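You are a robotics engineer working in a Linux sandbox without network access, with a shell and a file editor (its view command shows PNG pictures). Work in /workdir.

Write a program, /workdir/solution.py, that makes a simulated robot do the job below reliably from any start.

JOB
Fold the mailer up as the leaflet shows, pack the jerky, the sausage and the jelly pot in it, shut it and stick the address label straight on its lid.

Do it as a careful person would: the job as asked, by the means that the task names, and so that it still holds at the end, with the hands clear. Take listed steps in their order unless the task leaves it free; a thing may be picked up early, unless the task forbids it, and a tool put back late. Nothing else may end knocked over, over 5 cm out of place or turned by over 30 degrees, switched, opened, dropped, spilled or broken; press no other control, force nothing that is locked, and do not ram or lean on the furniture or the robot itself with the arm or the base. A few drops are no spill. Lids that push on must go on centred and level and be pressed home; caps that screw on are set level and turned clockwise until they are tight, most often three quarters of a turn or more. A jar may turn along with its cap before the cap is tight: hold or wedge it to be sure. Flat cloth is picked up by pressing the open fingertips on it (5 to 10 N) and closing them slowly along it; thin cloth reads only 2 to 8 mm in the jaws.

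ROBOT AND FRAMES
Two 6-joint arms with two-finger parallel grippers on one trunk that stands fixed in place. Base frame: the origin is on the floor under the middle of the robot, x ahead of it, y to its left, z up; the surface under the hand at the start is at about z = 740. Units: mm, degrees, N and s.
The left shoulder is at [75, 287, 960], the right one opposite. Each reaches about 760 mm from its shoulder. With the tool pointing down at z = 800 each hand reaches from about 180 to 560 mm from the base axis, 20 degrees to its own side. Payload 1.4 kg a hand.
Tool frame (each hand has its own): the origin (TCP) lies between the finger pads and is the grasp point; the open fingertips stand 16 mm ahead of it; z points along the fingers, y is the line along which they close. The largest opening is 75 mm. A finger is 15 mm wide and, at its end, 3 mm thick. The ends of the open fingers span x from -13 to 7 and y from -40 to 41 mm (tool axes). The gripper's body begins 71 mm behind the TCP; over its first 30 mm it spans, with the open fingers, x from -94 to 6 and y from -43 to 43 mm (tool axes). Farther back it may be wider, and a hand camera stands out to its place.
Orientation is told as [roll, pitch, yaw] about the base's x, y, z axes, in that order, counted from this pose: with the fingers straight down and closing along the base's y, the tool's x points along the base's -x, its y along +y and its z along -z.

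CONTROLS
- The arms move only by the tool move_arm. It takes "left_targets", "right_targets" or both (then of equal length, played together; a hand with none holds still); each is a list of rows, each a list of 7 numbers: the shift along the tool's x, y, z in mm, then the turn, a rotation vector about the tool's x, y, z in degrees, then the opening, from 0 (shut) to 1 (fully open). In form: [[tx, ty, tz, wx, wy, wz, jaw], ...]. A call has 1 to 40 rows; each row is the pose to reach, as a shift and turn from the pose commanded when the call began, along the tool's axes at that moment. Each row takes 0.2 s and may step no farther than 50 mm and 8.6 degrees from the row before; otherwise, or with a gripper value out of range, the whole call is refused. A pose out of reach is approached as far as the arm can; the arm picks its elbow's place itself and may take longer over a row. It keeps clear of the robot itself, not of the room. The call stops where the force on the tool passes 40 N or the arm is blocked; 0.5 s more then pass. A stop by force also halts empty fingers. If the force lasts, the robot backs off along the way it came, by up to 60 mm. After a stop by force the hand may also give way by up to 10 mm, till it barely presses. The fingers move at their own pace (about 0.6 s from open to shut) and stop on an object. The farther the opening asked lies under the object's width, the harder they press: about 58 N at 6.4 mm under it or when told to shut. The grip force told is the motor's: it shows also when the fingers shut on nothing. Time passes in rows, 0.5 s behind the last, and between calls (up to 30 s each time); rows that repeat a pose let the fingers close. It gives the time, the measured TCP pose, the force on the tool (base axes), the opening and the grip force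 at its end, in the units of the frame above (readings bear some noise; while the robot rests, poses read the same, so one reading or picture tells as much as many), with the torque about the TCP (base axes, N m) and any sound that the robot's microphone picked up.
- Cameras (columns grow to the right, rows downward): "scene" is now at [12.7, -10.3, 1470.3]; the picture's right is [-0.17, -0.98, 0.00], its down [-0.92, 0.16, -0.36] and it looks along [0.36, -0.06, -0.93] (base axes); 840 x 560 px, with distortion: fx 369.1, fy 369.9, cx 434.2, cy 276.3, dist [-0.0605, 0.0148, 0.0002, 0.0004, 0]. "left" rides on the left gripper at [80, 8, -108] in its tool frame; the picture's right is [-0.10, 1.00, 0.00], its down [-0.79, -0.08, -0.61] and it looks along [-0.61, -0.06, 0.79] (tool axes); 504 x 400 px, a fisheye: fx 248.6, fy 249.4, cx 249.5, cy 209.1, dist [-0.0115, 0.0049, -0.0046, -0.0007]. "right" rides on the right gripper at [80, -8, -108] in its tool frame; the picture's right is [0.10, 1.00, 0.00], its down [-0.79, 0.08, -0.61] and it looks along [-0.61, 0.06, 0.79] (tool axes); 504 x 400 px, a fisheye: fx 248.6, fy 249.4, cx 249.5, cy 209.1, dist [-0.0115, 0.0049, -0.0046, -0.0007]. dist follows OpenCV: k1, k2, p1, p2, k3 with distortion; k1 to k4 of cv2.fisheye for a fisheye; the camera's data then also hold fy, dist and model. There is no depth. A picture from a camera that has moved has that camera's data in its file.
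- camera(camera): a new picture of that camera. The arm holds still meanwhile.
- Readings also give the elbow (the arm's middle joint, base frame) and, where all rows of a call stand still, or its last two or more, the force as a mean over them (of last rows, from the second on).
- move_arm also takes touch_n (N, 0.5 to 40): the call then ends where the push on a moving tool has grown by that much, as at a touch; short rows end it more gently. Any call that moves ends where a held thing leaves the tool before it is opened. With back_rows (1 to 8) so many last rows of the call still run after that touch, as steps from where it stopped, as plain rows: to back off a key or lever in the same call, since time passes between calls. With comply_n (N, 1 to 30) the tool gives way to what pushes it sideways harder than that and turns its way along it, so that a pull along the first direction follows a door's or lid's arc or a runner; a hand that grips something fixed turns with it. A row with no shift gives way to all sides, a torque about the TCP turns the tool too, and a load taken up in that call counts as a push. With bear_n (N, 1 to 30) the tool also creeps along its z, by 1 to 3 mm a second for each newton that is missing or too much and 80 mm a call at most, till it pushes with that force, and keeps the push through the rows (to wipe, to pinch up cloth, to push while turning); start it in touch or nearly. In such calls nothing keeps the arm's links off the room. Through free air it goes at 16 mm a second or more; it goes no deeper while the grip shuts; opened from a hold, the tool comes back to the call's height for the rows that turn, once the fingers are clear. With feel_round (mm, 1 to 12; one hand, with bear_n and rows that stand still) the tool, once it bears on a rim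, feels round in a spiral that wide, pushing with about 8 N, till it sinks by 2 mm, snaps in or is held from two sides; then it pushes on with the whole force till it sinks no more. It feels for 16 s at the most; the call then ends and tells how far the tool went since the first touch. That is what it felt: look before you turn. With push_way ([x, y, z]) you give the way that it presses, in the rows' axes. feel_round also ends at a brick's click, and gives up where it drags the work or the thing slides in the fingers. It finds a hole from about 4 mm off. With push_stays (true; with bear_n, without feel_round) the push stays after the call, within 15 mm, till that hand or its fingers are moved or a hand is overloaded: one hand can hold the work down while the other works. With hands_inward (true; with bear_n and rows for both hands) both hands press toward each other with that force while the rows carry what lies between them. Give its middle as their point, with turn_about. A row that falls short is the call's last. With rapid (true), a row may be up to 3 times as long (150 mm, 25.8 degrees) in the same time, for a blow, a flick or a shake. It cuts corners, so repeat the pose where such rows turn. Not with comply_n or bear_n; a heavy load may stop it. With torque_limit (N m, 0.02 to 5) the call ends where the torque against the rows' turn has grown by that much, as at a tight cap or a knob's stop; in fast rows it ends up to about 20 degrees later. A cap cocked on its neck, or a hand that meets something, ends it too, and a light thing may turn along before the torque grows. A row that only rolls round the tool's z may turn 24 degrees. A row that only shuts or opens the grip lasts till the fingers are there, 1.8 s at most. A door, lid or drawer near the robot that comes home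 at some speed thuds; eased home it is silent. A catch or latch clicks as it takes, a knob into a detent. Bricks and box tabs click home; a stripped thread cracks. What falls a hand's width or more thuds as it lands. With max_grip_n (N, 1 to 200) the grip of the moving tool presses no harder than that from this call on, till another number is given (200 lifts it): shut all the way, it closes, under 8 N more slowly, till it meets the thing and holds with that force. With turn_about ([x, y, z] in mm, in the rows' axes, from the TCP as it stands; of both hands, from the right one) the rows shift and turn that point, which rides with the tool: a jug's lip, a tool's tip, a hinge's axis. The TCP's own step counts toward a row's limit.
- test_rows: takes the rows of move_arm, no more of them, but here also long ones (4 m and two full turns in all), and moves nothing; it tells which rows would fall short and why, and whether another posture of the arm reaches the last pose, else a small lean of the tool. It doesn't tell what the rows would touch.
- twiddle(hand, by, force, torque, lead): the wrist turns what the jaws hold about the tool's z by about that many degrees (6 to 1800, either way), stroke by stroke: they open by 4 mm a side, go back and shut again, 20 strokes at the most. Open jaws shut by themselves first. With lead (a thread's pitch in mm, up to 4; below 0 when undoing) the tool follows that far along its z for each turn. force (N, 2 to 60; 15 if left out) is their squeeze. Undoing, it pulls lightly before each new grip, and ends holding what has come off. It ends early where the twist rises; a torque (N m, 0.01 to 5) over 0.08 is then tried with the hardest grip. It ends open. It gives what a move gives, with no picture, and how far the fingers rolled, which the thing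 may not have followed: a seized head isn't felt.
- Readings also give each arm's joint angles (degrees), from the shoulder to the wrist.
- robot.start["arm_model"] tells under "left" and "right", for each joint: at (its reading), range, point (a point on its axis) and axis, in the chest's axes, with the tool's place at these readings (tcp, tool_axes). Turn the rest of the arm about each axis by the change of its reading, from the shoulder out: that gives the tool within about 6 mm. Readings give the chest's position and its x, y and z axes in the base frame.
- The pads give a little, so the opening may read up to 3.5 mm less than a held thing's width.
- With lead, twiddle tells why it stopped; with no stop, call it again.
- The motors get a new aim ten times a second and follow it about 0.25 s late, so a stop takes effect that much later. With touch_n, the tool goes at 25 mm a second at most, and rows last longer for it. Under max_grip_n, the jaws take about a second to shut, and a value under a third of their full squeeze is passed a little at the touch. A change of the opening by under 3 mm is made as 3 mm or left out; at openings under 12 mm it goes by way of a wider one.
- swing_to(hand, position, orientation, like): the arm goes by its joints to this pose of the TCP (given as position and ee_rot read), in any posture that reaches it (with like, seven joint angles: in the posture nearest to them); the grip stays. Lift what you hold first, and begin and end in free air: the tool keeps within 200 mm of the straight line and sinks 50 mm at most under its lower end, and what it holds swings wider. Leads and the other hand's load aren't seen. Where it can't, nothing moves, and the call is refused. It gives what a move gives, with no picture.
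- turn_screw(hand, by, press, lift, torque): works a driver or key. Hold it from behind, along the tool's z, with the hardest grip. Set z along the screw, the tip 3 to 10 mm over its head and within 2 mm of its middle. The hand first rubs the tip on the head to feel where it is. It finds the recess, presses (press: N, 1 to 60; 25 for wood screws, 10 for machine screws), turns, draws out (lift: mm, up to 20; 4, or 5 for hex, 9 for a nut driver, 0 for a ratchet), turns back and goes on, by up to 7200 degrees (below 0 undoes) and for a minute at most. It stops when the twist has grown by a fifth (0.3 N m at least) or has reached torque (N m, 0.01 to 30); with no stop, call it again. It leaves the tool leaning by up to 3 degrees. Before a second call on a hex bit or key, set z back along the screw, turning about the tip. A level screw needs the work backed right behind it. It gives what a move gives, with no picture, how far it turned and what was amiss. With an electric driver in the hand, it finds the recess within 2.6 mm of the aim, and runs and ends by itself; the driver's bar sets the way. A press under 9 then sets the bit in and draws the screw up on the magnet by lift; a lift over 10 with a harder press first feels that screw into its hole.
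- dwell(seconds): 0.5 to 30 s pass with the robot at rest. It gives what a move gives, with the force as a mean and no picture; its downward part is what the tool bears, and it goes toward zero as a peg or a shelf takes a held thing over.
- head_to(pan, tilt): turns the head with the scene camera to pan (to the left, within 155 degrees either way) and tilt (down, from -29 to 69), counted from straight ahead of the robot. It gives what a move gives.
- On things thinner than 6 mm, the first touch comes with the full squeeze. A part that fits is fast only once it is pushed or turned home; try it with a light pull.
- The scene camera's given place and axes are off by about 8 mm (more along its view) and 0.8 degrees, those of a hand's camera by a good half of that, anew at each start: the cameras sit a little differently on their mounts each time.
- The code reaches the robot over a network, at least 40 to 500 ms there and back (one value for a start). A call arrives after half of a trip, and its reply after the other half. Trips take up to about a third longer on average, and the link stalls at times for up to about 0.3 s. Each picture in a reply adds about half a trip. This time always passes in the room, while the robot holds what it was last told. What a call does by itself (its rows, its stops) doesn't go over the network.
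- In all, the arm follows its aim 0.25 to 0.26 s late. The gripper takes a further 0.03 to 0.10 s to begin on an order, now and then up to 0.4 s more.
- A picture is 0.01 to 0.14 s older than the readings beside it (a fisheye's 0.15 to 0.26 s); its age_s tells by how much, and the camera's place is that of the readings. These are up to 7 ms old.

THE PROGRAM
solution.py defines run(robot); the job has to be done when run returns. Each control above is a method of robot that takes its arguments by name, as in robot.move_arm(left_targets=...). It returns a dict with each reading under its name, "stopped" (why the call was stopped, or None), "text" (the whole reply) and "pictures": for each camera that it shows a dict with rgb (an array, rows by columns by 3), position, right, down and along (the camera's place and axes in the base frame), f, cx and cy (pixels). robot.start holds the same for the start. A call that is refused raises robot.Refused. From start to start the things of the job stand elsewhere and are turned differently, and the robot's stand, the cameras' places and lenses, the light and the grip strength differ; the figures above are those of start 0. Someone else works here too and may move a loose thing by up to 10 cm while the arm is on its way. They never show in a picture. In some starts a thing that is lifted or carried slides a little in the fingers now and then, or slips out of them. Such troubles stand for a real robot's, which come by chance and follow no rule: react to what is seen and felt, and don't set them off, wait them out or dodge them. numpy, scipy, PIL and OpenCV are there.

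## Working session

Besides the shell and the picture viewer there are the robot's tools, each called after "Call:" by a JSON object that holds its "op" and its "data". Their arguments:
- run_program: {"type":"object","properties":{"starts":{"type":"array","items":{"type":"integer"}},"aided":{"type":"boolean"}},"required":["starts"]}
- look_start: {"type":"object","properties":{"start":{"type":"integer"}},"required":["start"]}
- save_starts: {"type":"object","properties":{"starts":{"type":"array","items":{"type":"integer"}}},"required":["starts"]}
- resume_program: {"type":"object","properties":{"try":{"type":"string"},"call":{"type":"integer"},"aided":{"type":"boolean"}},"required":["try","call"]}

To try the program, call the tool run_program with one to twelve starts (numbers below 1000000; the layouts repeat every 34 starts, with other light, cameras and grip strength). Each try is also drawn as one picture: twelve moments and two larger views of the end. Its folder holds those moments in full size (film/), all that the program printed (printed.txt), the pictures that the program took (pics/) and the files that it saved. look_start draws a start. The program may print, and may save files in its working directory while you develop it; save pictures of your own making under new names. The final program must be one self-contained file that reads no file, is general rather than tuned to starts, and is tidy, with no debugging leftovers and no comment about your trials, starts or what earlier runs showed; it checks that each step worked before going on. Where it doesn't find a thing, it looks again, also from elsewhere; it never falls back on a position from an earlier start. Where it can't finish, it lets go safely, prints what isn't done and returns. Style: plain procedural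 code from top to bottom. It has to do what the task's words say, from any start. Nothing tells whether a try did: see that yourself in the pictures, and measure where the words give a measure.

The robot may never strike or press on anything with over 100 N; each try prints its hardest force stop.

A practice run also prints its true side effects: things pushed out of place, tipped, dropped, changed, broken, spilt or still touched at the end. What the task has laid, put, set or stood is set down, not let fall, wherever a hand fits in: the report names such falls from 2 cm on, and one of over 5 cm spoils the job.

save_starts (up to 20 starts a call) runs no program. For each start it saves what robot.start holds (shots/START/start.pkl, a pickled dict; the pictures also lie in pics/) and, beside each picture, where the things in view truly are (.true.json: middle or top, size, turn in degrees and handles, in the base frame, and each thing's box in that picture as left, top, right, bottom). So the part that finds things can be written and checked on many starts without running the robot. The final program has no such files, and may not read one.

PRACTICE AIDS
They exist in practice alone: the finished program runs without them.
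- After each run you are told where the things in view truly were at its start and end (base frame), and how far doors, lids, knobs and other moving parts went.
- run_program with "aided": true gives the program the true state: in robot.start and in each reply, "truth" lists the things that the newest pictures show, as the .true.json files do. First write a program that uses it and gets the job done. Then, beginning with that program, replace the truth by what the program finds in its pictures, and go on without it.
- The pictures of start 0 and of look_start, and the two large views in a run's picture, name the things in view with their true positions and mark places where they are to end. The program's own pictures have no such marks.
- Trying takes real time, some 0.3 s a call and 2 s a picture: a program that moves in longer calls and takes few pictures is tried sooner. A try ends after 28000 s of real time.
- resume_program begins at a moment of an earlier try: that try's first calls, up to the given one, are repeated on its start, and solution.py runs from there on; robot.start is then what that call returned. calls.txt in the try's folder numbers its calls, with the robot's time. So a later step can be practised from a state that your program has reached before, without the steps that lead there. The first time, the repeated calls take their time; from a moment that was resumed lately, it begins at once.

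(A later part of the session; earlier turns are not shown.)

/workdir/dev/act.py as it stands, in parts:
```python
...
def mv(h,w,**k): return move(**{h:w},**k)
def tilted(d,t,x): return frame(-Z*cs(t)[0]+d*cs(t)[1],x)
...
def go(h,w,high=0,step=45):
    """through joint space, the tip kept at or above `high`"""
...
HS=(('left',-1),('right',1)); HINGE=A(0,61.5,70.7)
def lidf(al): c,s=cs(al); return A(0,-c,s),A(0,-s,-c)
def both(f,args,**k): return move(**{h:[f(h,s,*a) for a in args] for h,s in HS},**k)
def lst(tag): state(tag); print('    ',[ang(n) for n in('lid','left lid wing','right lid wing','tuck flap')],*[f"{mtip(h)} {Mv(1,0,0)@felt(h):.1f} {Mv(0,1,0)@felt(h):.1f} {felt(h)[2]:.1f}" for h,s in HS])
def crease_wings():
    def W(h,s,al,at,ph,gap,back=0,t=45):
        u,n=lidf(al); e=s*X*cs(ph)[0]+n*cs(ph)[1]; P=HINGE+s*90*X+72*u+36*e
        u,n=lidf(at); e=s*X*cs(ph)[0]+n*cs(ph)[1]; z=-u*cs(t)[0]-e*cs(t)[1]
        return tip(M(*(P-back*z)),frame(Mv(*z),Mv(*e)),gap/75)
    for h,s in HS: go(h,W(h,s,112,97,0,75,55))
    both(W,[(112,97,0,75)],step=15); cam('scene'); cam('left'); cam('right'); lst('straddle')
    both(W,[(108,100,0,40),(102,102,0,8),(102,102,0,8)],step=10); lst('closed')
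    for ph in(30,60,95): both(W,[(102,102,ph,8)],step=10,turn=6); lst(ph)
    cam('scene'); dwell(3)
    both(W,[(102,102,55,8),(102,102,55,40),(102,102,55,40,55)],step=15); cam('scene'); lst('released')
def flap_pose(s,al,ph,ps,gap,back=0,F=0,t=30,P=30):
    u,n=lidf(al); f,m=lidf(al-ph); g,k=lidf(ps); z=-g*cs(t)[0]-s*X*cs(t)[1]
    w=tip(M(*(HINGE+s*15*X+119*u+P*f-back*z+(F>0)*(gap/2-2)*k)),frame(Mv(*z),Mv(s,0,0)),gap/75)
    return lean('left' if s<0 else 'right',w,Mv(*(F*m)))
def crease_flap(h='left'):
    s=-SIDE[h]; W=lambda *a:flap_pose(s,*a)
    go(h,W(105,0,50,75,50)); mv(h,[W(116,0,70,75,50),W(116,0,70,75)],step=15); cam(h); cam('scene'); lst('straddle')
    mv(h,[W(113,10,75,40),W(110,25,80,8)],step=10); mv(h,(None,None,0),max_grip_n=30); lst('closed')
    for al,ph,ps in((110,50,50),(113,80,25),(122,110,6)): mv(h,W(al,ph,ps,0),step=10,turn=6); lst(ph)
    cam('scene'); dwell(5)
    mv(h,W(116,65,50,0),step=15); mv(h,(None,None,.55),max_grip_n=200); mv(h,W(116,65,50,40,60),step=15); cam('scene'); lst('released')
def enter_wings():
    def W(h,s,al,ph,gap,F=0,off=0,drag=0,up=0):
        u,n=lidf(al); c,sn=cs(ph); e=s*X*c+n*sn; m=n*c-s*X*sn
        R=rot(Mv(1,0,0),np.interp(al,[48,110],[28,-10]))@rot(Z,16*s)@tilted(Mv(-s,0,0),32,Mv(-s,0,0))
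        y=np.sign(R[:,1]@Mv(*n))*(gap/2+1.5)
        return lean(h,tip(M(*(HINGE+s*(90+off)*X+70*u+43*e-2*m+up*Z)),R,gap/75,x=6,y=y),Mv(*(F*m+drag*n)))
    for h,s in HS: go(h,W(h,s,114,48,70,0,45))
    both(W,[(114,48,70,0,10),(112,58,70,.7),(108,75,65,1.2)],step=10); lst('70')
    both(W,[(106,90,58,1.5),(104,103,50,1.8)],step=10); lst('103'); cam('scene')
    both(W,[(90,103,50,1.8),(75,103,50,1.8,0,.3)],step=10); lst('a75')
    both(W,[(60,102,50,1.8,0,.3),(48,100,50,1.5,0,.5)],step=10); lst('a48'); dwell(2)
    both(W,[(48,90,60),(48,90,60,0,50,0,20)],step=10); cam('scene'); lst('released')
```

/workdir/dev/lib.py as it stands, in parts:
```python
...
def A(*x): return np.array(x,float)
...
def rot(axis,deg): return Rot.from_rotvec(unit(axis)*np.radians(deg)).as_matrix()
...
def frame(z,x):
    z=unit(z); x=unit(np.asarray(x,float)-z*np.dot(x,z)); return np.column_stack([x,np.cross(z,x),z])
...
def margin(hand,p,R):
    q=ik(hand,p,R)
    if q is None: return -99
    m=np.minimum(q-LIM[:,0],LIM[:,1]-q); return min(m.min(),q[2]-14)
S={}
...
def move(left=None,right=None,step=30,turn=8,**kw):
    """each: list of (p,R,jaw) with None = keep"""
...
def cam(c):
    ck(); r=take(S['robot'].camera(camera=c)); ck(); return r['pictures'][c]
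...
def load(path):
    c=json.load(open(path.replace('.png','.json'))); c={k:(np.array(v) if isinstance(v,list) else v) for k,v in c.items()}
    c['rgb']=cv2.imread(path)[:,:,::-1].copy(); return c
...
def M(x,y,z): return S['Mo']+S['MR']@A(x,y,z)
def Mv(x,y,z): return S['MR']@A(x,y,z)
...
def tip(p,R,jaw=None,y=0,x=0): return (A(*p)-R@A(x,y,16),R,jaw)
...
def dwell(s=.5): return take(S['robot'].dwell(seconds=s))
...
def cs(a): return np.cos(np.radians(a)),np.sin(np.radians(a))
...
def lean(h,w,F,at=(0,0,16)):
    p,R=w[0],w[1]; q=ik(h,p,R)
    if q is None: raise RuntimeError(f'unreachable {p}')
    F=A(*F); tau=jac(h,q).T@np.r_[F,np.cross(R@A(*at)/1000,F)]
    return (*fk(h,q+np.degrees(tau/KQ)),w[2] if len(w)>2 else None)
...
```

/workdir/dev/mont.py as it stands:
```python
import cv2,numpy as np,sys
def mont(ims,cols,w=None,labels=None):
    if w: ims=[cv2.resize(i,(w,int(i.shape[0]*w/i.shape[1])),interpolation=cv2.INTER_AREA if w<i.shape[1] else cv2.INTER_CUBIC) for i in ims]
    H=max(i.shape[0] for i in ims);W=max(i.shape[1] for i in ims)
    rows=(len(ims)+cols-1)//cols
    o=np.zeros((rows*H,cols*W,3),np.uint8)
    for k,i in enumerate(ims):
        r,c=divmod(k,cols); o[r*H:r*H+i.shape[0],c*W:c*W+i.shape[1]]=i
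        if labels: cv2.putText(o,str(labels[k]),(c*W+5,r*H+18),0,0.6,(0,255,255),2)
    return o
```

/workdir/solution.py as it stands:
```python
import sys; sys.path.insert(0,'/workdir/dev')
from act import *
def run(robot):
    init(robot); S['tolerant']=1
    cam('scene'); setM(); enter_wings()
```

Call:
{"op": "resume_program", "data": {"try": "runs/062_start4", "call": 291, "aided": true}}

```text
start 4: the program ran to its end; ended at 662 s after 12 calls; force stops 0; side effects: parcel box left dust is still touched; picture: runs/064_start4/film.png
truly, at the start (base frame, mm): mailer middle [367.0, 103.0, 741.0], turned -165.0 degrees; jerky middle [301.0, 339.0, 750.0], turned 35.0 degrees; mailer inside top [368.0, 99.0, 743.0], turned -165.0 degrees; sausage middle [457.0, 437.0, 758.0], turned 39.0 degrees; jelly pot middle [333.0, 439.0, 759.0], turned 72.0 degrees; address label middle [386.0, -324.0, 815.0], turned -109.0 degrees; label feeder middle [425.0, -337.0, 777.0], turned -109.0 degrees; mailer front wall middle [343.0, 195.0, 741.0], turned to 0.0 degrees (shut 90.0, open 0.0); mailer left front ear middle [465.0, 226.0, 741.0], turned to -0.0 degrees (shut 90.0, open 0.0); mailer right front ear middle [223.0, 163.0, 741.0], turned to -0.0 degrees (shut 90.0, open 0.0); mailer tuck flap middle [438.0, -169.0, 741.0], turned to -0.0 degrees (shut 90.0, open 0.0); mailer right lid wing middle [304.0, -111.0, 741.0], turned to 0.0 degrees (shut 90.0, open 0.0); mailer left outer wall middle [499.0, 137.0, 741.0], turned to 0.0 degrees (shut 90.0, open 0.0); mailer right outer wall middle [236.0, 69.0, 741.0], turned to -0.0 degrees (shut 90.0, open 0.0); mailer left wall top middle [535.0, 146.0, 741.0], turned to 0.0 degrees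 (shut 90.0, open 0.0); mailer right wall top middle [200.0, 59.0, 741.0], turned to -0.0 degrees (shut 90.0, open 0.0)
truly, at the end (base frame, mm): mailer middle [352.0, -13.0, 741.0], turned -82.0 degrees; jerky middle [332.0, -12.0, 753.0], turned -80.0 degrees; mailer inside top [356.0, -13.0, 743.0], turned -82.0 degrees; sausage middle [388.0, -2.0, 761.0], turned -83.0 degrees; jelly pot middle [331.0, -9.0, 782.0], turned -36.0 degrees; address label middle [387.0, -324.0, 815.0], turned -109.0 degrees; mailer left lid wing middle [387.0, 107.0, 871.0], turned to 17.5 degrees (shut 90.0, open 0.0); mailer right lid wing middle [407.0, -113.0, 871.0], turned to 48.3 degrees (shut 90.0, open 0.0); mailer left wall top middle [338.0, 84.0, 811.0], turned to 90.0 degrees (shut 90.0, open 0.0); mailer right wall top middle [366.0, -110.0, 811.0], turned to 89.7 degrees (shut 90.0, open 0.0); mailer left back ear middle [372.0, 88.0, 774.0], turned to 89.6 degrees (shut 90.0, open 0.0); mailer left outer wall middle [338.0, 87.0, 776.0], turned to 89.6 degrees (shut 90.0, open 0.0); mailer left inner wall middle [339.0, 80.0, 777.0], turned to 89.4 degrees (shut 90.0, open 0.0); mailer lid middle [411.0, -5.0, 870.0], turned to 0.0 degrees (shut 90.0, open 0.0); mailer right outer wall middle [366.0, -113.0, 776.0], turned to 89.6 degrees (shut 90.0, open 0.0); mailer left front ear middle [305.0, 79.0, 775.0], turned to 89.5 degrees (shut 90.0, open 0.0)
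truly, parts that move: mailer front wall turns from 90 (shut) to 0 (open) degrees: 0 at the start, 0 to 0 on the way, 0 at the end; mailer left front ear turns from 90 (shut) to 0 (open) degrees: -0 at the start, -0 to 89.5 on the way, 89.5 at the end; mailer right front ear turns from 90 (shut) to 0 (open) degrees: -0 at the start, -0 to 89.5 on the way, 89.5 at the end; mailer tuck flap turns from 90 (shut) to 0 (open) degrees: -0 at the start, -0 to 63.3 on the way, 63.3 at the end; mailer right lid wing turns from 90 (shut) to 0 (open) degrees: 0 at the start, 0 to 48.4 on the way, 48.3 at the end; mailer left outer wall turns from 90 (shut) to 0 (open) degrees: 0 at the start, 0 to 89.6 on the way, 89.6 at the end; mailer right outer wall turns from 90 (shut) to 0 (open) degrees: -0 at the start, -0 to 89.6 on the way, 89.6 at the end; mailer left wall top turns from 90 (shut) to 0 (open) degrees: 0 at the start, 0 to 90 on the way, 90 at the end
checkpoint 633.9_1429_1159.pkl 633.9_1429_1159.pkl
   * right hand out of reach, approached as far as the arm can row 22 (row 22: joint 4 at its end (1 is at the shoulder); short by 5.0 mm and 4.0 degrees)
   stopped: None
   * right hand out of reach, approached as far as the arm can row 1 (row 1: joint 4 at its end (1 is at the shoulder); short by 4.0 mm and 3.0 degrees)
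   stopped: None
[650.4] 70: M372,-37,0 y-86 t0 lid=-30 lw=16 tf=63
     [-30.1, 15.6, 48.4, 63.3] [-153.5   96.8  138. ] -0.0 0.1 0.1 [145.9  88.8 152.3] -0.0 0.1 0.0
[653.1] 103: M364,-22,0 y-80 t0 lid=-26 lw=14
     [-25.8, 13.7, 47.9, 63.3] [-74.2  65.5 142.8] -0.1 0.2 0.1 [ 80.6  69.7 139.5] -1.8 -0.1 -0.6
[654.9] a75: M354,-15,0 y-82 t0 B=91 lid=-9 rw=46
     [-9.2, 14.1, 46.1, 63.3] [-71.4  33.5 134.7] -0.9 -0.4 0.2 [ 77.3  36.9 132.7] -1.1 -0.3 -0.9
[656.5] a48: M353,-14,0 y-82 t0 lid=8 rw=48
     [8.5, 13.9, 48.2, 63.3] [-70.1  17.1 126.7] 3.4 1.2 -5.0 [ 79.   18.6 111.3] -0.7 -1.1 -1.0
[661.4] released: M352,-13,0 y-82 t0 lw=18
     [0.0, 17.5, 48.3, None] [-134.6   13.7  125.1] -3.1 -1.3 3.2 [137.8  10.6 121.5] 1.4 -0.7 2.0
```

```bash
cd /workdir; python - <<'E'
s=open('dev/act.py').read()
s=s.replace("np.interp(al,[48,110],[28,-10])","np.interp(al,[48,100],[30,5])")
s=s.replace("    for h,s in HS: go(h,W(h,s,114,48,70,0,45))","    for h,s in HS: mv(h,(M(230*s,-40,230),)); go(h,W(h,s,114,48,70,0,70)); print(margin(h,*S[h][:2]))\n    lst('ready')")
open('dev/act.py','w').write(s)
E
```

```text
(no output)
```

Call:
{"op": "resume_program", "data": {"try": "runs/062_start4", "call": 291, "aided": true}}

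```text
start 4: the program ran to its end; ended at 661 s after 13 calls; force stops 0; side effects: none; picture: runs/065_start4/film.png
truly, at the start (base frame, mm): mailer middle [367.0, 103.0, 741.0], turned -165.0 degrees; jerky middle [301.0, 339.0, 750.0], turned 35.0 degrees; mailer inside top [368.0, 99.0, 743.0], turned -165.0 degrees; sausage middle [457.0, 437.0, 758.0], turned 39.0 degrees; jelly pot middle [333.0, 439.0, 759.0], turned 72.0 degrees; address label middle [386.0, -324.0, 815.0], turned -109.0 degrees; label feeder middle [425.0, -337.0, 777.0], turned -109.0 degrees; mailer front wall middle [343.0, 195.0, 741.0], turned to 0.0 degrees (shut 90.0, open 0.0); mailer left front ear middle [465.0, 226.0, 741.0], turned to -0.0 degrees (shut 90.0, open 0.0); mailer right front ear middle [223.0, 163.0, 741.0], turned to -0.0 degrees (shut 90.0, open 0.0); mailer tuck flap middle [438.0, -169.0, 741.0], turned to -0.0 degrees (shut 90.0, open 0.0); mailer right lid wing middle [304.0, -111.0, 741.0], turned to 0.0 degrees (shut 90.0, open 0.0); mailer left outer wall middle [499.0, 137.0, 741.0], turned to 0.0 degrees (shut 90.0, open 0.0); mailer right outer wall middle [236.0, 69.0, 741.0], turned to -0.0 degrees (shut 90.0, open 0.0); mailer left wall top middle [535.0, 146.0, 741.0], turned to 0.0 degrees (shut 90.0, open 0.0); mailer right wall top middle [200.0, 59.0, 741.0], turned to -0.0 degrees (shut 90.0, open 0.0)
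truly, at the end (base frame, mm): mailer middle [360.0, -37.0, 741.0], turned -89.0 degrees; jerky middle [340.0, -33.0, 753.0], turned -88.0 degrees; mailer inside top [364.0, -37.0, 743.0], turned -89.0 degrees; sausage middle [398.0, -30.0, 761.0], turned -90.0 degrees; jelly pot middle [339.0, -30.0, 782.0], turned -43.0 degrees; address label middle [387.0, -324.0, 815.0], turned -109.0 degrees; mailer right lid wing middle [395.0, -140.0, 869.0], turned to 58.0 degrees (shut 90.0, open 0.0); mailer left lid wing middle [393.0, 68.0, 869.0], turned to 55.1 degrees (shut 90.0, open 0.0); mailer left wall top middle [359.0, 61.0, 811.0], turned to 90.0 degrees (shut 90.0, open 0.0); mailer right wall top middle [361.0, -135.0, 811.0], turned to 89.8 degrees (shut 90.0, open 0.0); mailer left outer wall middle [358.0, 64.0, 776.0], turned to 89.6 degrees (shut 90.0, open 0.0); mailer right outer wall middle [361.0, -138.0, 776.0], turned to 89.6 degrees (shut 90.0, open 0.0); mailer right back ear middle [395.0, -134.0, 774.0], turned to 89.6 degrees (shut 90.0, open 0.0); mailer left inner wall middle [359.0, 57.0, 777.0], turned to 89.4 degrees (shut 90.0, open 0.0); mailer right inner wall middle [361.0, -131.0, 777.0], turned to 89.6 degrees (shut 90.0, open 0.0); mailer left front ear middle [324.0, 60.0, 775.0], turned to 89.5 degrees (shut 90.0, open 0.0)
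truly, parts that move: mailer front wall turns from 90 (shut) to 0 (open) degrees: 0 at the start, 0 to 0 on the way, 0 at the end; mailer left front ear turns from 90 (shut) to 0 (open) degrees: -0 at the start, -0 to 89.5 on the way, 89.5 at the end; mailer right front ear turns from 90 (shut) to 0 (open) degrees: -0 at the start, -0 to 89.5 on the way, 89.5 at the end; mailer tuck flap turns from 90 (shut) to 0 (open) degrees: -0 at the start, -0 to 62 on the way, 62 at the end; mailer right lid wing turns from 90 (shut) to 0 (open) degrees: 0 at the start, 0 to 101.3 on the way, 58 at the end; mailer left outer wall turns from 90 (shut) to 0 (open) degrees: 0 at the start, 0 to 89.6 on the way, 89.6 at the end; mailer right outer wall turns from 90 (shut) to 0 (open) degrees: -0 at the start, -0 to 89.6 on the way, 89.6 at the end; mailer left wall top turns from 90 (shut) to 0 (open) degrees: 0 at the start, 0 to 90 on the way, 90 at the end
checkpoint 633.9_1429_1159.pkl 633.9_1429_1159.pkl
28.672981047740365
9.76706348611458
[647.9] ready: M372,-37,0 y-86 t0 
     [None, 44.6, 48.4, None] [-184.8   98.7  147.3] 0.0 0.1 0.1 [185.1  97.2 148.4] -0.3 0.2 0.0
[650.7] 70: M373,-37,0 y-86 t0 lid=-21 lw=70 rw=73 tf=62
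     [-20.7, 69.5, 73.4, 62.0] [-98.3  78.3 148.4] 1.1 0.1 -0.1 [ 98.9  78.1 148.4] -1.1 -0.3 0.3
[652.0] 103: M372,-37,0 y-86 t0 lid=-16 lw=93 rw=95
     [-16.3, 93.3, 94.6, 62.0] [-81.1  67.  147.4] 2.3 0.4 -0.7 [ 84.3  69.8 145.8] -2.6 -0.6 -0.7
[653.9] a75: M372,-37,0 y-86 t0 lid=6 lw=96 rw=100
     [5.9, 95.5, 100.3, 62.0] [-78.5  33.1 134.3] 1.6 0.0 -0.7 [ 79.5  34.1 134.1] -1.6 -0.5 -0.4
[655.5] a48: M372,-37,0 y-86 t0 lid=27 lw=96 rw=101
     [26.7, 96.4, 101.3, None] [-77.3  15.8 113.6] 1.6 -0.3 -1.6 [ 78.6  14.7 110.6] -0.3 -1.1 -0.5
[660.4] released: M360,-37,0 y-89 t0 lw=55 rw=58
     [None, 55.1, 58.0, None] [-138.2   12.4  126.3] -0.8 -0.4 0.6 [137.7  10.2 124.8] 0.9 -0.5 1.3
```

```bash
cd /workdir; python - <<'E'
import json,glob
for f in sorted(glob.glob('shots/4/pics/*scene*.true.json')):
    for t in json.load(open(f)):
        if any(k in t['name'] for k in('wing','tuck','lid','label')): print(t)
E
python dev/v.py -n 2 -w 700 --crop 290,170,610,410
```

```text
/workdir/runs/065_start4 345s 346s 353s 358sTraceback (most recent call last):
  File "<stdin>", line 4, in <module>
  File "<stdin>", line 4, in <genexpr>
TypeError: string indices must be integers, not 'str'
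```

View /workdir/dev/a.png

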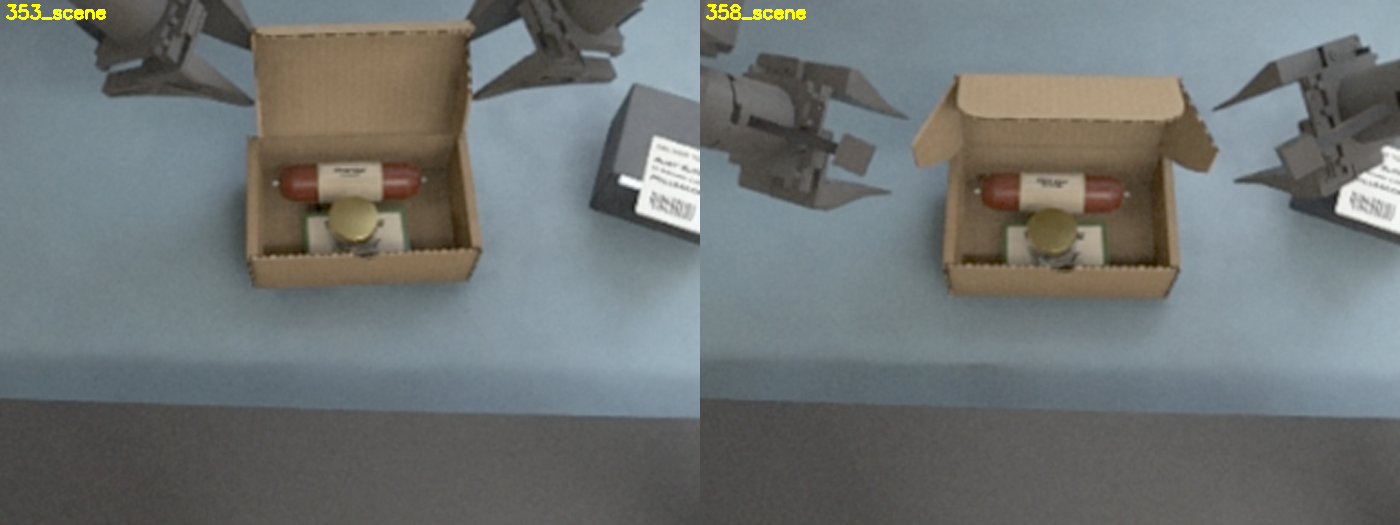

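```bash
cd /workdir; python - <<'E'
s=open('dev/act.py').read()
a=s.index("def enter_wings(")
s=s[:a]+'''def enter_wings():
    def W(h,s,al,ph,gap,F=0,off=0,drag=0,up=0):
        u,n=lidf(al); c,sn=cs(ph); e=s*X*c+n*sn; m=n*c-s*X*sn
        R=rot(Mv(1,0,0),np.interp(al,[30,100],[38,5]))@rot(Z,16*s)@tilted(Mv(-s,0,0),32,Mv(-s,0,0))
        y=np.sign(R[:,1]@Mv(*n))*(gap/2+1.5)
        return lean(h,tip(M(*(HINGE+s*(90+off)*X+82*u+36*e-2*m+up*Z)),R,gap/75,x=6,y=y),Mv(*(F*m+drag*n)))
    for h,s in HS: mv(h,(M(230*s,-40,230),)); go(h,W(h,s,114,48,70,0,70)); print(margin(h,*S[h][:2]))
    both(W,[(114,48,70,0,10),(112,58,65,.9),(108,75,55,1.5)],step=10); lst('70')
    both(W,[(106,90,48,2),(104,104,42,2.5)],step=10); lst('103')
    both(W,[(90,104,42,2.5,0,.4),(75,103,42,2.3,0,.7)],step=10); lst('a75')
    both(W,[(60,102,42,2,0,1),(48,100,42,1.8,0,1)],step=10); lst('a48')
    both(W,[(32,96,42,1.5,0,1.2)],step=10); lst('a32'); cam('scene'); dwell(4)
    both(W,[(40,88,50),(42,88,60,0,25),(42,88,60,0,70,0,30)],step=10); cam('scene'); lst('released')
'''
open('dev/act.py','w').write(s)
E
```

```text
(no output)
```

Call:
{"op": "resume_program", "data": {"try": "runs/062_start4", "call": 291, "aided": true}}

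```text
start 4: the program ran to its end; ended at 665 s after 14 calls; force stops 0; side effects: none; picture: runs/066_start4/film.png
truly, at the start (base frame, mm): mailer middle [367.0, 103.0, 741.0], turned -165.0 degrees; jerky middle [301.0, 339.0, 750.0], turned 35.0 degrees; mailer inside top [368.0, 99.0, 743.0], turned -165.0 degrees; sausage middle [457.0, 437.0, 758.0], turned 39.0 degrees; jelly pot middle [333.0, 439.0, 759.0], turned 72.0 degrees; address label middle [386.0, -324.0, 815.0], turned -109.0 degrees; label feeder middle [425.0, -337.0, 777.0], turned -109.0 degrees; mailer front wall middle [343.0, 195.0, 741.0], turned to 0.0 degrees (shut 90.0, open 0.0); mailer left front ear middle [465.0, 226.0, 741.0], turned to -0.0 degrees (shut 90.0, open 0.0); mailer right front ear middle [223.0, 163.0, 741.0], turned to -0.0 degrees (shut 90.0, open 0.0); mailer tuck flap middle [438.0, -169.0, 741.0], turned to -0.0 degrees (shut 90.0, open 0.0); mailer right lid wing middle [304.0, -111.0, 741.0], turned to 0.0 degrees (shut 90.0, open 0.0); mailer left outer wall middle [499.0, 137.0, 741.0], turned to 0.0 degrees (shut 90.0, open 0.0); mailer right outer wall middle [236.0, 69.0, 741.0], turned to -0.0 degrees (shut 90.0, open 0.0); mailer left wall top middle [535.0, 146.0, 741.0], turned to 0.0 degrees (shut 90.0, open 0.0); mailer right wall top middle [200.0, 59.0, 741.0], turned to -0.0 degrees (shut 90.0, open 0.0)
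truly, at the end (base frame, mm): mailer middle [284.0, -39.0, 741.0], turned -85.0 degrees; jerky middle [266.0, -37.0, 753.0], turned -84.0 degrees; mailer inside top [288.0, -39.0, 743.0], turned -85.0 degrees; sausage middle [323.0, -30.0, 761.0], turned -86.0 degrees; jelly pot middle [265.0, -33.0, 782.0], turned -39.0 degrees; address label middle [387.0, -324.0, 815.0], turned -109.0 degrees; mailer left lid wing middle [312.0, 72.0, 869.0], turned to 42.5 degrees (shut 90.0, open 0.0); mailer right lid wing middle [329.0, -143.0, 869.0], turned to 46.1 degrees (shut 90.0, open 0.0); mailer left wall top middle [276.0, 58.0, 810.0], turned to 93.8 degrees (shut 90.0, open 0.0); mailer right wall top middle [292.0, -137.0, 810.0], turned to 93.8 degrees (shut 90.0, open 0.0); mailer left back ear middle [309.0, 61.0, 774.0], turned to 89.6 degrees (shut 90.0, open 0.0); mailer right back ear middle [325.0, -134.0, 774.0], turned to 89.6 degrees (shut 90.0, open 0.0); mailer left outer wall middle [275.0, 61.0, 776.0], turned to 89.6 degrees (shut 90.0, open 0.0); mailer right outer wall middle [292.0, -140.0, 776.0], turned to 89.6 degrees (shut 90.0, open 0.0); mailer left inner wall middle [276.0, 54.0, 776.0], turned to 85.6 degrees (shut 90.0, open 0.0); mailer right inner wall middle [292.0, -133.0, 776.0], turned to 85.6 degrees (shut 90.0, open 0.0)
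truly, parts that move: mailer front wall turns from 90 (shut) to 0 (open) degrees: 0 at the start, 0 to 0 on the way, 0 at the end; mailer left front ear turns from 90 (shut) to 0 (open) degrees: -0 at the start, -0 to -0 on the way, -0 at the end; mailer right front ear turns from 90 (shut) to 0 (open) degrees: -0 at the start, -0 to 89.5 on the way, 89.5 at the end; mailer tuck flap turns from 90 (shut) to 0 (open) degrees: -0 at the start, -0 to 62 on the way, 62 at the end; mailer right lid wing turns from 90 (shut) to 0 (open) degrees: 0 at the start, 0 to 66.1 on the way, 46.1 at the end; mailer left outer wall turns from 90 (shut) to 0 (open) degrees: 0 at the start, 0 to 89.6 on the way, 89.6 at the end; mailer right outer wall turns from 90 (shut) to 0 (open) degrees: -0 at the start, -0 to 89.7 on the way, 89.6 at the end; mailer left wall top turns from 90 (shut) to 0 (open) degrees: 0 at the start, 0 to 93.8 on the way, 93.8 at the end
checkpoint 633.9_1429_1159.pkl 633.9_1429_1159.pkl
25.836321146870773
6.309114573508282
[650.7] 70: M372,-37,0 y-86 t0 lid=-14 lw=61 rw=66 tf=62
     [-13.8, 60.9, 66.1, 62.0] [-97.4  84.  158.7] 1.2 -0.2 -0.3 [ 98.6  83.6 157.4] -1.3 -0.4 0.0
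[652.1] 103: M344,-37,0 y-87 t0 B=91 lid=-11 lw=45 rw=49
     [-10.9, 44.8, 48.6, 62.0] [-78.7  76.2 159. ] 1.0 -0.4 -0.1 [ 79.1  75.3 157.8] -1.4 -0.1 0.1
[654.0] a75: M344,-36,0 y-87 t0 lid=18
     [17.9, 44.8, 48.4, 62.0] [-74.6  32.7 153.3] 0.9 -0.2 -1.3 [ 75.9  31.2 149.2] -0.6 -0.3 -0.7
[655.9] a48: M312,-38,1 y-83 t0 Lt=94 Li=86 Rt=95 Ri=85 lid=22 lw=43 rw=47
     [21.6, 43.3, 46.8, None] [-77.5   3.9 124.8] 1.2 0.0 -2.0 [ 77.9   9.3 128.2] -1.2 -0.4 -2.9
[657.1] a32: M289,-39,0 y-86 t0 lid=13
     [13.3, 42.5, 46.1, None] [-78.7  -1.8 109.1] 2.3 0.1 -3.6 [ 82.5  -3.3 103.2] -1.5 0.0 -2.9
[665.0] released: M284,-39,0 y-85 t0 Rt=94 lid=4
     [3.9, 42.5, 46.1, None] [-159.9    3.6  140.7] -0.9 -0.5 1.0 [159.3   2.6 139.2] 0.6 -0.4 1.2
```

```bash
cd /workdir; python - <<'E'
s=open('dev/act.py').read()
a=s.index("    both(W,[(108,100,0,40)"); b=s.index("def flap_pose")
s=s[:a]+'''    both(W,[(108,100,0,40),(102,102,0,8)],step=10); move(left=(None,None,0),right=(None,None,0),max_grip_n=30); lst('closed')
    both(W,[(102,102,ph,0) for ph in(30,60,88)],step=10,turn=6); lst(88)
    for k in(1,-1):
        both(lambda h,s:W(h,s,102,102,92+26*k*s,0),[()],step=10,turn=6); lst(k); dwell(2)
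    both(W,[(102,102,64,0)],step=15); move(left=(None,None,.5),right=(None,None,.5),max_grip_n=200)
    both(W,[(102,102,64,40,55)],step=15)
    for h,s in HS: mv(h,(M(230*s,0,210),))
    cam('scene'); lst('released')
'''+s[b:]
s=s.replace("mv(h,W(116,65,50,40,60),step=15); cam('scene')","mv(h,[W(116,65,50,40,60),(M(230*s,-40,230),)],step=15); cam('scene')")
a=s.index("def enter_wings(")
s=s[:a]+'''def enter_wings():
    def W(h,s,al,ph,w,gap,F=0,off=0,drag=0,up=0):
        u,n=lidf(al); c,sn=cs(ph); e=s*X*c+n*sn; m=n*c-s*X*sn
        R=rot(Mv(1,0,0),np.interp(al,[30,100],[38,5]))@rot(Z,16*s)@tilted(Mv(-s,0,0),32,Mv(-s,0,0))
        y=np.sign(R[:,1]@Mv(*n))*(gap/2+1.5)
        return lean(h,tip(M(*(HINGE+s*(90+off)*X+np.interp(al,[40,80],[80,68])*u+w*e-2*m+up*Z)),R,gap/75,x=6,y=y),Mv(*(F*m+drag*n)))
    for h,s in HS: go(h,W(h,s,112,62,46,70,0,70)); print(margin(h,*S[h][:2]))
    both(W,[(112,62,46,70,0,10),(110,75,46,68,1)],step=10); lst('70')
    both(W,[(106,90,45,58,1.5),(104,104,43,50,2)],step=10); lst('103')
    both(W,[(90,104,42,48,2,0,.4),(75,103,40,46,2,0,.7)],step=10); lst('a75')
    both(W,[(60,103,38,44,2,0,1),(48,102,36,42,1.8,0,1)],step=10); lst('a48')
    both(W,[(32,96,34,42,1.5,0,1.2)],step=10); lst('a32'); cam('scene'); dwell(4)
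    both(W,[(40,88,34,50),(42,88,34,60,0,25),(42,88,34,60,0,70,0,30)],step=10); cam('scene'); lst('released')
'''
open('dev/act.py','w').write(s)
E
sed -i 's/enter_wings()/crease_wings(); setM(); crease_flap(); setM(); enter_wings()/' solution.py
```

```text
(no output)
```

Call:
{"op": "resume_program", "data": {"try": "runs/059_start4", "call": 260, "aided": true}}

```text
start 4: the program ran to its end; ended at 676 s after 46 calls; force stops 0; side effects: none; picture: runs/067_start4/film.png
truly, at the start (base frame, mm): mailer middle [367.0, 103.0, 741.0], turned -165.0 degrees; jerky middle [301.0, 339.0, 750.0], turned 35.0 degrees; mailer inside top [368.0, 99.0, 743.0], turned -165.0 degrees; sausage middle [457.0, 437.0, 758.0], turned 39.0 degrees; jelly pot middle [333.0, 439.0, 759.0], turned 72.0 degrees; address label middle [386.0, -324.0, 815.0], turned -109.0 degrees; label feeder middle [425.0, -337.0, 777.0], turned -109.0 degrees; mailer front wall middle [343.0, 195.0, 741.0], turned to 0.0 degrees (shut 90.0, open 0.0); mailer left front ear middle [465.0, 226.0, 741.0], turned to -0.0 degrees (shut 90.0, open 0.0); mailer right front ear middle [223.0, 163.0, 741.0], turned to -0.0 degrees (shut 90.0, open 0.0); mailer tuck flap middle [438.0, -169.0, 741.0], turned to -0.0 degrees (shut 90.0, open 0.0); mailer right lid wing middle [304.0, -111.0, 741.0], turned to 0.0 degrees (shut 90.0, open 0.0); mailer left outer wall middle [499.0, 137.0, 741.0], turned to 0.0 degrees (shut 90.0, open 0.0); mailer right outer wall middle [236.0, 69.0, 741.0], turned to -0.0 degrees (shut 90.0, open 0.0); mailer left wall top middle [535.0, 146.0, 741.0], turned to 0.0 degrees (shut 90.0, open 0.0); mailer right wall top middle [200.0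, 59.0, 741.0], turned to -0.0 degrees (shut 90.0, open 0.0)
truly, at the end (base frame, mm): mailer middle [386.0, -30.0, 741.0], turned -90.0 degrees; jerky middle [368.0, -26.0, 753.0], turned -89.0 degrees; mailer inside top [390.0, -30.0, 743.0], turned -90.0 degrees; sausage middle [425.0, -24.0, 761.0], turned -90.0 degrees; jelly pot middle [367.0, -22.0, 782.0], turned -45.0 degrees; address label middle [387.0, -324.0, 815.0], turned -109.0 degrees; mailer right lid wing middle [399.0, -124.0, 857.0], turned to 81.0 degrees (shut 90.0, open 0.0); mailer left lid wing middle [400.0, 63.0, 857.0], turned to 81.0 degrees (shut 90.0, open 0.0); mailer right wall top middle [385.0, -128.0, 811.0], turned to 89.7 degrees (shut 90.0, open 0.0); mailer left wall top middle [386.0, 67.0, 811.0], turned to 90.0 degrees (shut 90.0, open 0.0); mailer right outer wall middle [385.0, -131.0, 776.0], turned to 89.6 degrees (shut 90.0, open 0.0); mailer left outer wall middle [386.0, 71.0, 776.0], turned to 89.6 degrees (shut 90.0, open 0.0); mailer right inner wall middle [385.0, -124.0, 777.0], turned to 89.7 degrees (shut 90.0, open 0.0); mailer left inner wall middle [386.0, 64.0, 777.0], turned to 89.4 degrees (shut 90.0, open 0.0); mailer left back ear middle [419.0, 67.0, 774.0], turned to 89.6 degrees (shut 90.0, open 0.0); mailer left front ear middle [352.0, 67.0, 775.0], turned to 89.5 degrees (shut 90.0, open 0.0)
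truly, parts that move: mailer front wall turns from 90 (shut) to 0 (open) degrees: 0 at the start, 0 to 89.1 on the way, 89.1 at the end; mailer left front ear turns from 90 (shut) to 0 (open) degrees: -0 at the start, -0 to 89.5 on the way, 89.5 at the end; mailer right front ear turns from 90 (shut) to 0 (open) degrees: -0 at the start, -0 to -0 on the way, -0 at the end; mailer tuck flap turns from 90 (shut) to 0 (open) degrees: -0 at the start, -1.3 to 110.9 on the way, 62.2 at the end; mailer right lid wing turns from 90 (shut) to 0 (open) degrees: 0 at the start, 0 to 114.5 on the way, 81 at the end; mailer left outer wall turns from 90 (shut) to 0 (open) degrees: 0 at the start, 0 to 89.6 on the way, 89.6 at the end; mailer right outer wall turns from 90 (shut) to 0 (open) degrees: -0 at the start, -0 to 89.6 on the way, 89.6 at the end; mailer left wall top turns from 90 (shut) to 0 (open) degrees: 0 at the start, 0 to 90.1 on the way, 90 at the end
3 [ 92.5  37.  147.6] 0.3 0.6 -0.4
[603.7] 1: M376,-29,0 y-92 t0 lw=66 rw=114
     [-13.5, 66.2, 114.5, -1.0] [-103.1   53.1  157.6] 0.9 -0.2 -2.1 [ 72.7  42.6 149.5] 0.2 0.5 -1.5
[608.7] -1: M377,-29,1 y-91 t0 lw=116 rw=66
     [-13.5, 116.5, 65.8, -1.0] [-71.9  52.2 159.7] 0.1 -0.4 -3.7 [105.8  43.8 146.3] 0.1 0.1 0.1
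[618.7] released: M378,-29,0 y-91 t0 lid=-22 lw=64 rw=63
     [-21.6, 63.5, 63.1, -1.0] [-223.6   10.9  195.8] -0.5 -1.2 1.8 [225.7   9.2 197.1] -0.2 -0.1 0.2
[625.6] straddle: M378,-29,0 y-91 t0 
     [-21.6, 63.5, 63.1, -1.0] [-16.5 126.  206.8] 0.3 0.6 -0.8 [230.2   6.  196.9] -0.2 -0.0 0.0
   * stopped in row 4 (left hand) the held thing left the tool; the commanded pose is now the measured one
   stopped: stopped in row 4 (left hand): the held thing left the tool; the commanded pose is now the measured one
[630.0] closed: M388,-28,0 y-92 t0 lid=-10 tf=15
     [-9.9, 63.5, 63.0, 15.3] [-15.8  92.  219.9] 0.2 0.8 -0.6 [230.    6.  196.9] 0.1 -0.1 0.3
[631.9] 50: M388,-29,0 y-91 t0 lid=-17 tf=54
     [-16.8, 63.5, 63.0, 53.9] [-13.9  90.3 216.2] 0.1 1.2 -1.0 [229.9   6.  196.9] 0.1 -0.1 0.3
[633.6] 80: M388,-29,0 y-91 t0 lid=-20 tf=84
     [-20.2, 63.5, 63.0, 83.5] [-15.2  85.8 204.5] -0.4 -0.7 0.1 [230.    6.  196.9] 0.0 -0.1 0.2
[635.0] 110: M389,-30,0 y-92 t0 B=90 lid=-26 tf=111
     [-26.4, 63.5, 63.0, 110.8] [-15.1  96.5 187.4] 0.1 0.2 -0.8 [230.    6.  196.9] 0.0 -0.1 0.2
[648.4] released: M388,-31,0 y-90 t0 tf=62
     [None, 63.5, 63.0, 62.2] [-222.9  -29.3  220.4] 0.2 -0.2 -0.1 [230.1   6.  196.8] 0.0 -0.1 0.2
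22.032587263321943
16.12616598008836
[661.7] 70: M388,-31,0 y-90 t0 lid=-22 lw=69 rw=75
     [-21.6, 69.2, 75.0, 62.2] [-99.1  78.7 147.5] 0.7 -0.2 0.2 [ 98.2  77.7 147.3] -0.4 -0.3 0.3
[663.1] 103: M388,-30,0 y-90 t0 lid=-15 lw=98 rw=101
     [-15.2, 98.1, 100.6, 62.2] [-78.4  66.5 145.4] 1.6 0.5 -0.3 [ 79.9  68.8 145.1] -2.0 -0.2 -0.6
[665.0] a75: M387,-30,0 y-90 t0 lid=7 rw=103
     [6.8, 98.7, 102.7, 62.2] [-76.9  31.7 135.3] 1.3 0.0 -0.8 [ 78.4  32.8 135.5] -1.5 -0.5 -1.4
[666.6] a48: M387,-30,0 y-90 t0 lid=30 lw=100 rw=104
     [29.6, 99.7, 104.5, 62.2] [-77.6   9.9 121.3] 1.7 0.0 -2.2 [ 78.9   8.6 119.1] -1.4 -0.2 -1.6
[668.2] a32: M386,-30,0 y-90 t0 lid=46 lw=95 rw=100
     [46.1, 95.1, 100.3, 62.2] [-80.8  -0.1 103. ] 0.7 -0.1 -2.2 [82.1 -3.2 99.9] 0.2 -0.6 -0.4
[676.0] released: M386,-30,0 y-90 t0 lid=21 lw=81 rw=81
     [21.3, 81.0, 81.0, 62.2] [-161.2    7.6  138.9] -0.4 -0.4 0.9 [159.5   7.3 139. ] 1.3 -1.2 1.7
```

```bash
cd /workdir; cat >> dev/act.py <<'E'
def tuck(h='left'):
    s=-SIDE[h]
    def V(al,ph,t,gap=None,F=0,ref=0,up=0,P=38,Q=38):
        """ref 0: front fingertip on the flap; ref 1: back fingertip on the lid"""
        u,n=lidf(al); f,m=lidf(al-ph); a=HINGE+119*u+P*f-2*m; b=HINGE+(119-Q)*u-2*n
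        if gap is None: gap=np.linalg.norm(b-a); t=np.degrees(np.arctan2(*(b-a)[[2,1]])); print('gap',gap,t)
        k=A(0,*cs(t)); c=b-k*gap/2 if ref else a+k*gap/2
        return lean(h,tip(M(*(c+up*Z)),frame(Mv(0,k[2],-k[1]),Mv(s,0,0)),gap/75),-F*Z)
    go(h,V(69,62,10,75,0,0,25))
    mv(h,[V(69,62,10,75),V(66,85,8,75,1.5),V(63,105,8,65,2.5)],step=10); lst('folded')
    mv(h,[V(60,112,0,None,3),V(45,112,0,None,3.5)],step=10); lst('45'); cam('scene')
    mv(h,[V(32,114,0,None,3.5)],step=10); lst('32')
    mv(h,[V(20,110,0,None,3.5)],step=10); lst('20'); cam('scene')
    mv(h,[V(18,100,25,50,3.5,1),V(16,100,12,72,3.5,1)],step=10); lst('opened')
    mv(h,[V(0,90,12,72,4,1),V(0,90,12,72,10,1)],step=8); lst('shut'); dwell(10)
    mv(h,[V(0,90,12,72,0,1,10),V(0,90,12,72,0,1,100)],step=20); cam('scene'); lst('released'); dwell(20); lst('later')
E
sed -i 's/crease_wings().*/tuck()/' solution.py; tail -1 runs/067_start4/calls.txt
```

```text
306 676.1 s camera
```

Call:
{"op": "resume_program", "data": {"try": "runs/067_start4", "call": 306, "aided": true}}

```text
start 4: the program crashed; ended at 676 s after 1 calls; force stops 0; side effects: none; picture: runs/068_start4/film.png
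truly, at the start (base frame, mm): mailer middle [367.0, 103.0, 741.0], turned -165.0 degrees; jerky middle [301.0, 339.0, 750.0], turned 35.0 degrees; mailer inside top [368.0, 99.0, 743.0], turned -165.0 degrees; sausage middle [457.0, 437.0, 758.0], turned 39.0 degrees; jelly pot middle [333.0, 439.0, 759.0], turned 72.0 degrees; address label middle [386.0, -324.0, 815.0], turned -109.0 degrees; label feeder middle [425.0, -337.0, 777.0], turned -109.0 degrees; mailer front wall middle [343.0, 195.0, 741.0], turned to 0.0 degrees (shut 90.0, open 0.0); mailer left front ear middle [465.0, 226.0, 741.0], turned to -0.0 degrees (shut 90.0, open 0.0); mailer right front ear middle [223.0, 163.0, 741.0], turned to -0.0 degrees (shut 90.0, open 0.0); mailer tuck flap middle [438.0, -169.0, 741.0], turned to -0.0 degrees (shut 90.0, open 0.0); mailer right lid wing middle [304.0, -111.0, 741.0], turned to 0.0 degrees (shut 90.0, open 0.0); mailer left outer wall middle [499.0, 137.0, 741.0], turned to 0.0 degrees (shut 90.0, open 0.0); mailer right outer wall middle [236.0, 69.0, 741.0], turned to -0.0 degrees (shut 90.0, open 0.0); mailer left wall top middle [535.0, 146.0, 741.0], turned to 0.0 degrees (shut 90.0, open 0.0); mailer right wall top middle [200.0, 59.0, 741.0], turned to -0.0 degrees (shut 90.0, open 0.0)
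truly, at the end (base frame, mm): mailer middle [386.0, -30.0, 741.0], turned -90.0 degrees; jerky middle [368.0, -26.0, 753.0], turned -89.0 degrees; mailer inside top [390.0, -30.0, 743.0], turned -90.0 degrees; sausage middle [425.0, -24.0, 761.0], turned -90.0 degrees; jelly pot middle [367.0, -22.0, 782.0], turned -45.0 degrees; address label middle [387.0, -324.0, 815.0], turned -109.0 degrees; mailer right lid wing middle [399.0, -124.0, 857.0], turned to 81.0 degrees (shut 90.0, open 0.0); mailer left lid wing middle [400.0, 63.0, 857.0], turned to 81.0 degrees (shut 90.0, open 0.0); mailer right wall top middle [385.0, -128.0, 811.0], turned to 89.7 degrees (shut 90.0, open 0.0); mailer left wall top middle [386.0, 67.0, 811.0], turned to 90.0 degrees (shut 90.0, open 0.0); mailer right outer wall middle [385.0, -131.0, 776.0], turned to 89.6 degrees (shut 90.0, open 0.0); mailer left outer wall middle [386.0, 71.0, 776.0], turned to 89.6 degrees (shut 90.0, open 0.0); mailer right inner wall middle [385.0, -124.0, 777.0], turned to 89.7 degrees (shut 90.0, open 0.0); mailer left inner wall middle [386.0, 64.0, 777.0], turned to 89.4 degrees (shut 90.0, open 0.0); mailer left front ear middle [352.0, 67.0, 775.0], turned to 89.5 degrees (shut 90.0, open 0.0); mailer tuck flap middle [369.0, -30.0, 924.0], turned to 62.2 degrees (shut 90.0, open 0.0)
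truly, parts that move: mailer front wall turns from 90 (shut) to 0 (open) degrees: 0 at the start, 0 to 89.1 on the way, 89.1 at the end; mailer left front ear turns from 90 (shut) to 0 (open) degrees: -0 at the start, -0 to 89.5 on the way, 89.5 at the end; mailer right front ear turns from 90 (shut) to 0 (open) degrees: -0 at the start, -0 to -0 on the way, -0 at the end; mailer tuck flap turns from 90 (shut) to 0 (open) degrees: -0 at the start, -1.3 to 110.9 on the way, 62.2 at the end; mailer right lid wing turns from 90 (shut) to 0 (open) degrees: 0 at the start, 0 to 114.5 on the way, 81 at the end; mailer left outer wall turns from 90 (shut) to 0 (open) degrees: 0 at the start, 0 to 89.6 on the way, 89.6 at the end; mailer right outer wall turns from 90 (shut) to 0 (open) degrees: -0 at the start, -0 to 89.6 on the way, 89.6 at the end; mailer left wall top turns from 90 (shut) to 0 (open) degrees: 0 at the start, 0 to 90.1 on the way, 90 at the end
checkpoint 676.0_1420_1083.pkl 676.1_1420_1083.pkl
Traceback (most recent call last):
  File "solution.py", line 5, in run
    cam('scene'); setM(); tuck()
                          ~~~~^^
  File "/workdir/dev/act.py", line 229, in tuck
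    go(h,V(69,62,10,75,0,0,25))
         ~^^^^^^^^^^^^^^^^^^^^
  File "/workdir/dev/act.py", line 228, in V
    return lean(h,tip(M(*(c+up*Z)),frame(Mv(0,k[2],-k[1]),Mv(s,0,0)),gap/75),-F*Z)
  File "/workdir/dev/lib.py", line 173, in lean
    if q is None: raise RuntimeError(f'unreachable {p}')
                  ^^^^^^^^^^^^^^^^^^^^^^^^^^^^^^^^^^^^^^
RuntimeError: unreachable [401.5 -30.  975.7]
```

```bash
cd /workdir; python - <<'E'
s=open('dev/act.py').read()
s=s.replace("tip(M(*(c+up*Z)),frame(Mv(0,k[2],-k[1]),Mv(s,0,0)),gap/75)","tip(M(*(c+up*Z+10*s*X)),frame(Mv(-s*.45,k[2],-k[1]),Mv(s,0,0)),gap/75,x=6)")
s=s.replace("    go(h,V(69,62,10,75,0,0,25))","    go(h,V(69,62,10,75,0,0,25),high=950)")
open('dev/act.py','w').write(s)
E
```

```text
(no output)
```

Call:
{"op": "resume_program", "data": {"try": "runs/067_start4", "call": 306, "aided": true}}

```text
start 4: the program ran to its end; ended at 728 s after 14 calls; force stops 0; side effects: none; picture: runs/069_start4/film.png
truly, at the start (base frame, mm): mailer middle [367.0, 103.0, 741.0], turned -165.0 degrees; jerky middle [301.0, 339.0, 750.0], turned 35.0 degrees; mailer inside top [368.0, 99.0, 743.0], turned -165.0 degrees; sausage middle [457.0, 437.0, 758.0], turned 39.0 degrees; jelly pot middle [333.0, 439.0, 759.0], turned 72.0 degrees; address label middle [386.0, -324.0, 815.0], turned -109.0 degrees; label feeder middle [425.0, -337.0, 777.0], turned -109.0 degrees; mailer front wall middle [343.0, 195.0, 741.0], turned to 0.0 degrees (shut 90.0, open 0.0); mailer left front ear middle [465.0, 226.0, 741.0], turned to -0.0 degrees (shut 90.0, open 0.0); mailer right front ear middle [223.0, 163.0, 741.0], turned to -0.0 degrees (shut 90.0, open 0.0); mailer tuck flap middle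 [438.0, -169.0, 741.0], turned to -0.0 degrees (shut 90.0, open 0.0); mailer right lid wing middle [304.0, -111.0, 741.0], turned to 0.0 degrees (shut 90.0, open 0.0); mailer left outer wall middle [499.0, 137.0, 741.0], turned to 0.0 degrees (shut 90.0, open 0.0); mailer right outer wall middle [236.0, 69.0, 741.0], turned to -0.0 degrees (shut 90.0, open 0.0); mailer left wall top middle [535.0, 146.0, 741.0], turned to 0.0 degrees (shut 90.0, open 0.0); mailer right wall top middle [200.0, 59.0, 741.0], turned to -0.0 degrees (shut 90.0, open 0.0)
truly, at the end (base frame, mm): mailer middle [387.0, -30.0, 741.0], turned -89.0 degrees; jerky middle [370.0, -26.0, 753.0], turned -89.0 degrees; mailer inside top [391.0, -30.0, 743.0], turned -89.0 degrees; sausage middle [426.0, -23.0, 761.0], turned -89.0 degrees; jelly pot middle [369.0, -22.0, 782.0], turned -44.0 degrees; address label middle [387.0, -324.0, 815.0], turned -109.0 degrees; mailer right wall top middle [388.0, -128.0, 811.0], turned to 89.8 degrees (shut 90.0, open 0.0); mailer lid middle [388.0, -30.0, 808.0], turned to 91.2 degrees (shut 90.0, open 0.0); mailer front wall middle [325.0, -30.0, 776.0], turned to 89.3 degrees (shut 90.0, open 0.0); mailer tuck flap middle [328.0, -30.0, 775.0], turned to 88.5 degrees (shut 90.0, open 0.0); mailer right outer wall middle [388.0, -131.0, 776.0], turned to 89.6 degrees (shut 90.0, open 0.0); mailer left wall top middle [386.0, 68.0, 811.0], turned to 90.0 degrees (shut 90.0, open 0.0); mailer right lid wing middle [389.0, -120.0, 782.0], turned to 89.1 degrees (shut 90.0, open 0.0); mailer right inner wall middle [388.0, -124.0, 777.0], turned to 89.6 degrees (shut 90.0, open 0.0); mailer right front ear middle [354.0, -128.0, 775.0], turned to 89.5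 degrees (shut 90.0, open 0.0); mailer left lid wing middle [387.0, 60.0, 782.0], turned to 89.1 degrees (shut 90.0, open 0.0)
truly, parts that move: mailer front wall turns from 90 (shut) to 0 (open) degrees: 0 at the start, 0 to 90.9 on the way, 89.3 at the end; mailer left front ear turns from 90 (shut) to 0 (open) degrees: -0 at the start, -0 to 89.6 on the way, 89.5 at the end; mailer right front ear turns from 90 (shut) to 0 (open) degrees: -0 at the start, -0 to 89.5 on the way, 89.5 at the end; mailer tuck flap turns from 90 (shut) to 0 (open) degrees: -0 at the start, -0 to 104.7 on the way, 88.5 at the end; mailer right lid wing turns from 90 (shut) to 0 (open) degrees: 0 at the start, 0 to 89.1 on the way, 89.1 at the end; mailer left outer wall turns from 90 (shut) to 0 (open) degrees: 0 at the start, 0 to 89.6 on the way, 89.6 at the end; mailer right outer wall turns from 90 (shut) to 0 (open) degrees: -0 at the start, -0 to 89.6 on the way, 89.6 at the end; mailer left wall top turns from 90 (shut) to 0 (open) degrees: 0 at the start, 0 to 90 on the way, 90 at the end
checkpoint 676.1_1420_1083.pkl 676.1_1420_1083.pkl
[684.6] folded: M386,-30,0 y-90 t0 B=91 lid=24 lw=83 rw=83 tf=103
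     [24.0, 82.7, 82.8, 102.6] [ -5.3   8.4 162.8] 0.9 1.0 -4.0 [160.7   9.6 139.4] 1.1 -1.1 1.5
gap 45.81481095399693 -4.000000000000012
gap 45.81481095399693 11.000000000000036
[687.0] 45: M386,-30,0 y-90 t0 lid=52 lw=88 rw=88 tf=104
     [52.3, 88.4, 88.4, 104.4] [ -4.7 -22.8 124.5] -0.3 0.9 -3.0 [160.7   9.7 139.5] 1.1 -1.1 1.5
gap 44.74724893292375 25.000000000000014
[688.4] 32: M386,-30,0 y-90 t0 lid=59
     [58.7, 88.5, 88.5, 104.7] [ -3.5 -30.9 114.9] 1.4 3.7 -7.6 [160.8   9.8 139.6] 1.1 -1.1 1.5
gap 46.868417339835474 35.0
[690.1] 20: M388,-31,0 y-89 t0 F=91 lid=74 tf=102
     [74.0, 88.8, 88.8, 102.4] [ -2.2 -36.6  94.4] 1.6 3.7 -6.8 [160.8   9.8 139.6] 1.1 -1.1 1.5
[691.8] opened: M387,-30,0 y-89 t0 F=89 lid=78 tf=99
     [78.2, 88.9, 88.9, 99.4] [ -8.6 -48.7  87.3] 0.2 -1.3 -2.4 [160.7  10.  139.7] 1.1 -1.1 1.5
[694.0] shut: M387,-30,0 y-89 t0 lid=91 tf=88
     [91.2, 89.1, None, 88.5] [ -7.7 -52.3  68.2] 0.6 -0.4 -10.5 [160.7  10.  139.8] 1.1 -1.1 1.5
[707.1] released: M387,-30,0 y-89 t0 
     [91.2, None, 89.1, 88.5] [ -8.5 -53.6 163.1] -0.5 -1.0 1.8 [160.6  10.  140.4] 1.0 -1.1 1.3
[727.9] later: M387,-30,0 y-89 t0 
     [91.2, 89.1, 89.1, 88.5] [ -7.7 -53.3 164.4] -0.4 -0.8 1.4 [160.7  10.3 140.8] 0.6 -1.0 0.9
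```

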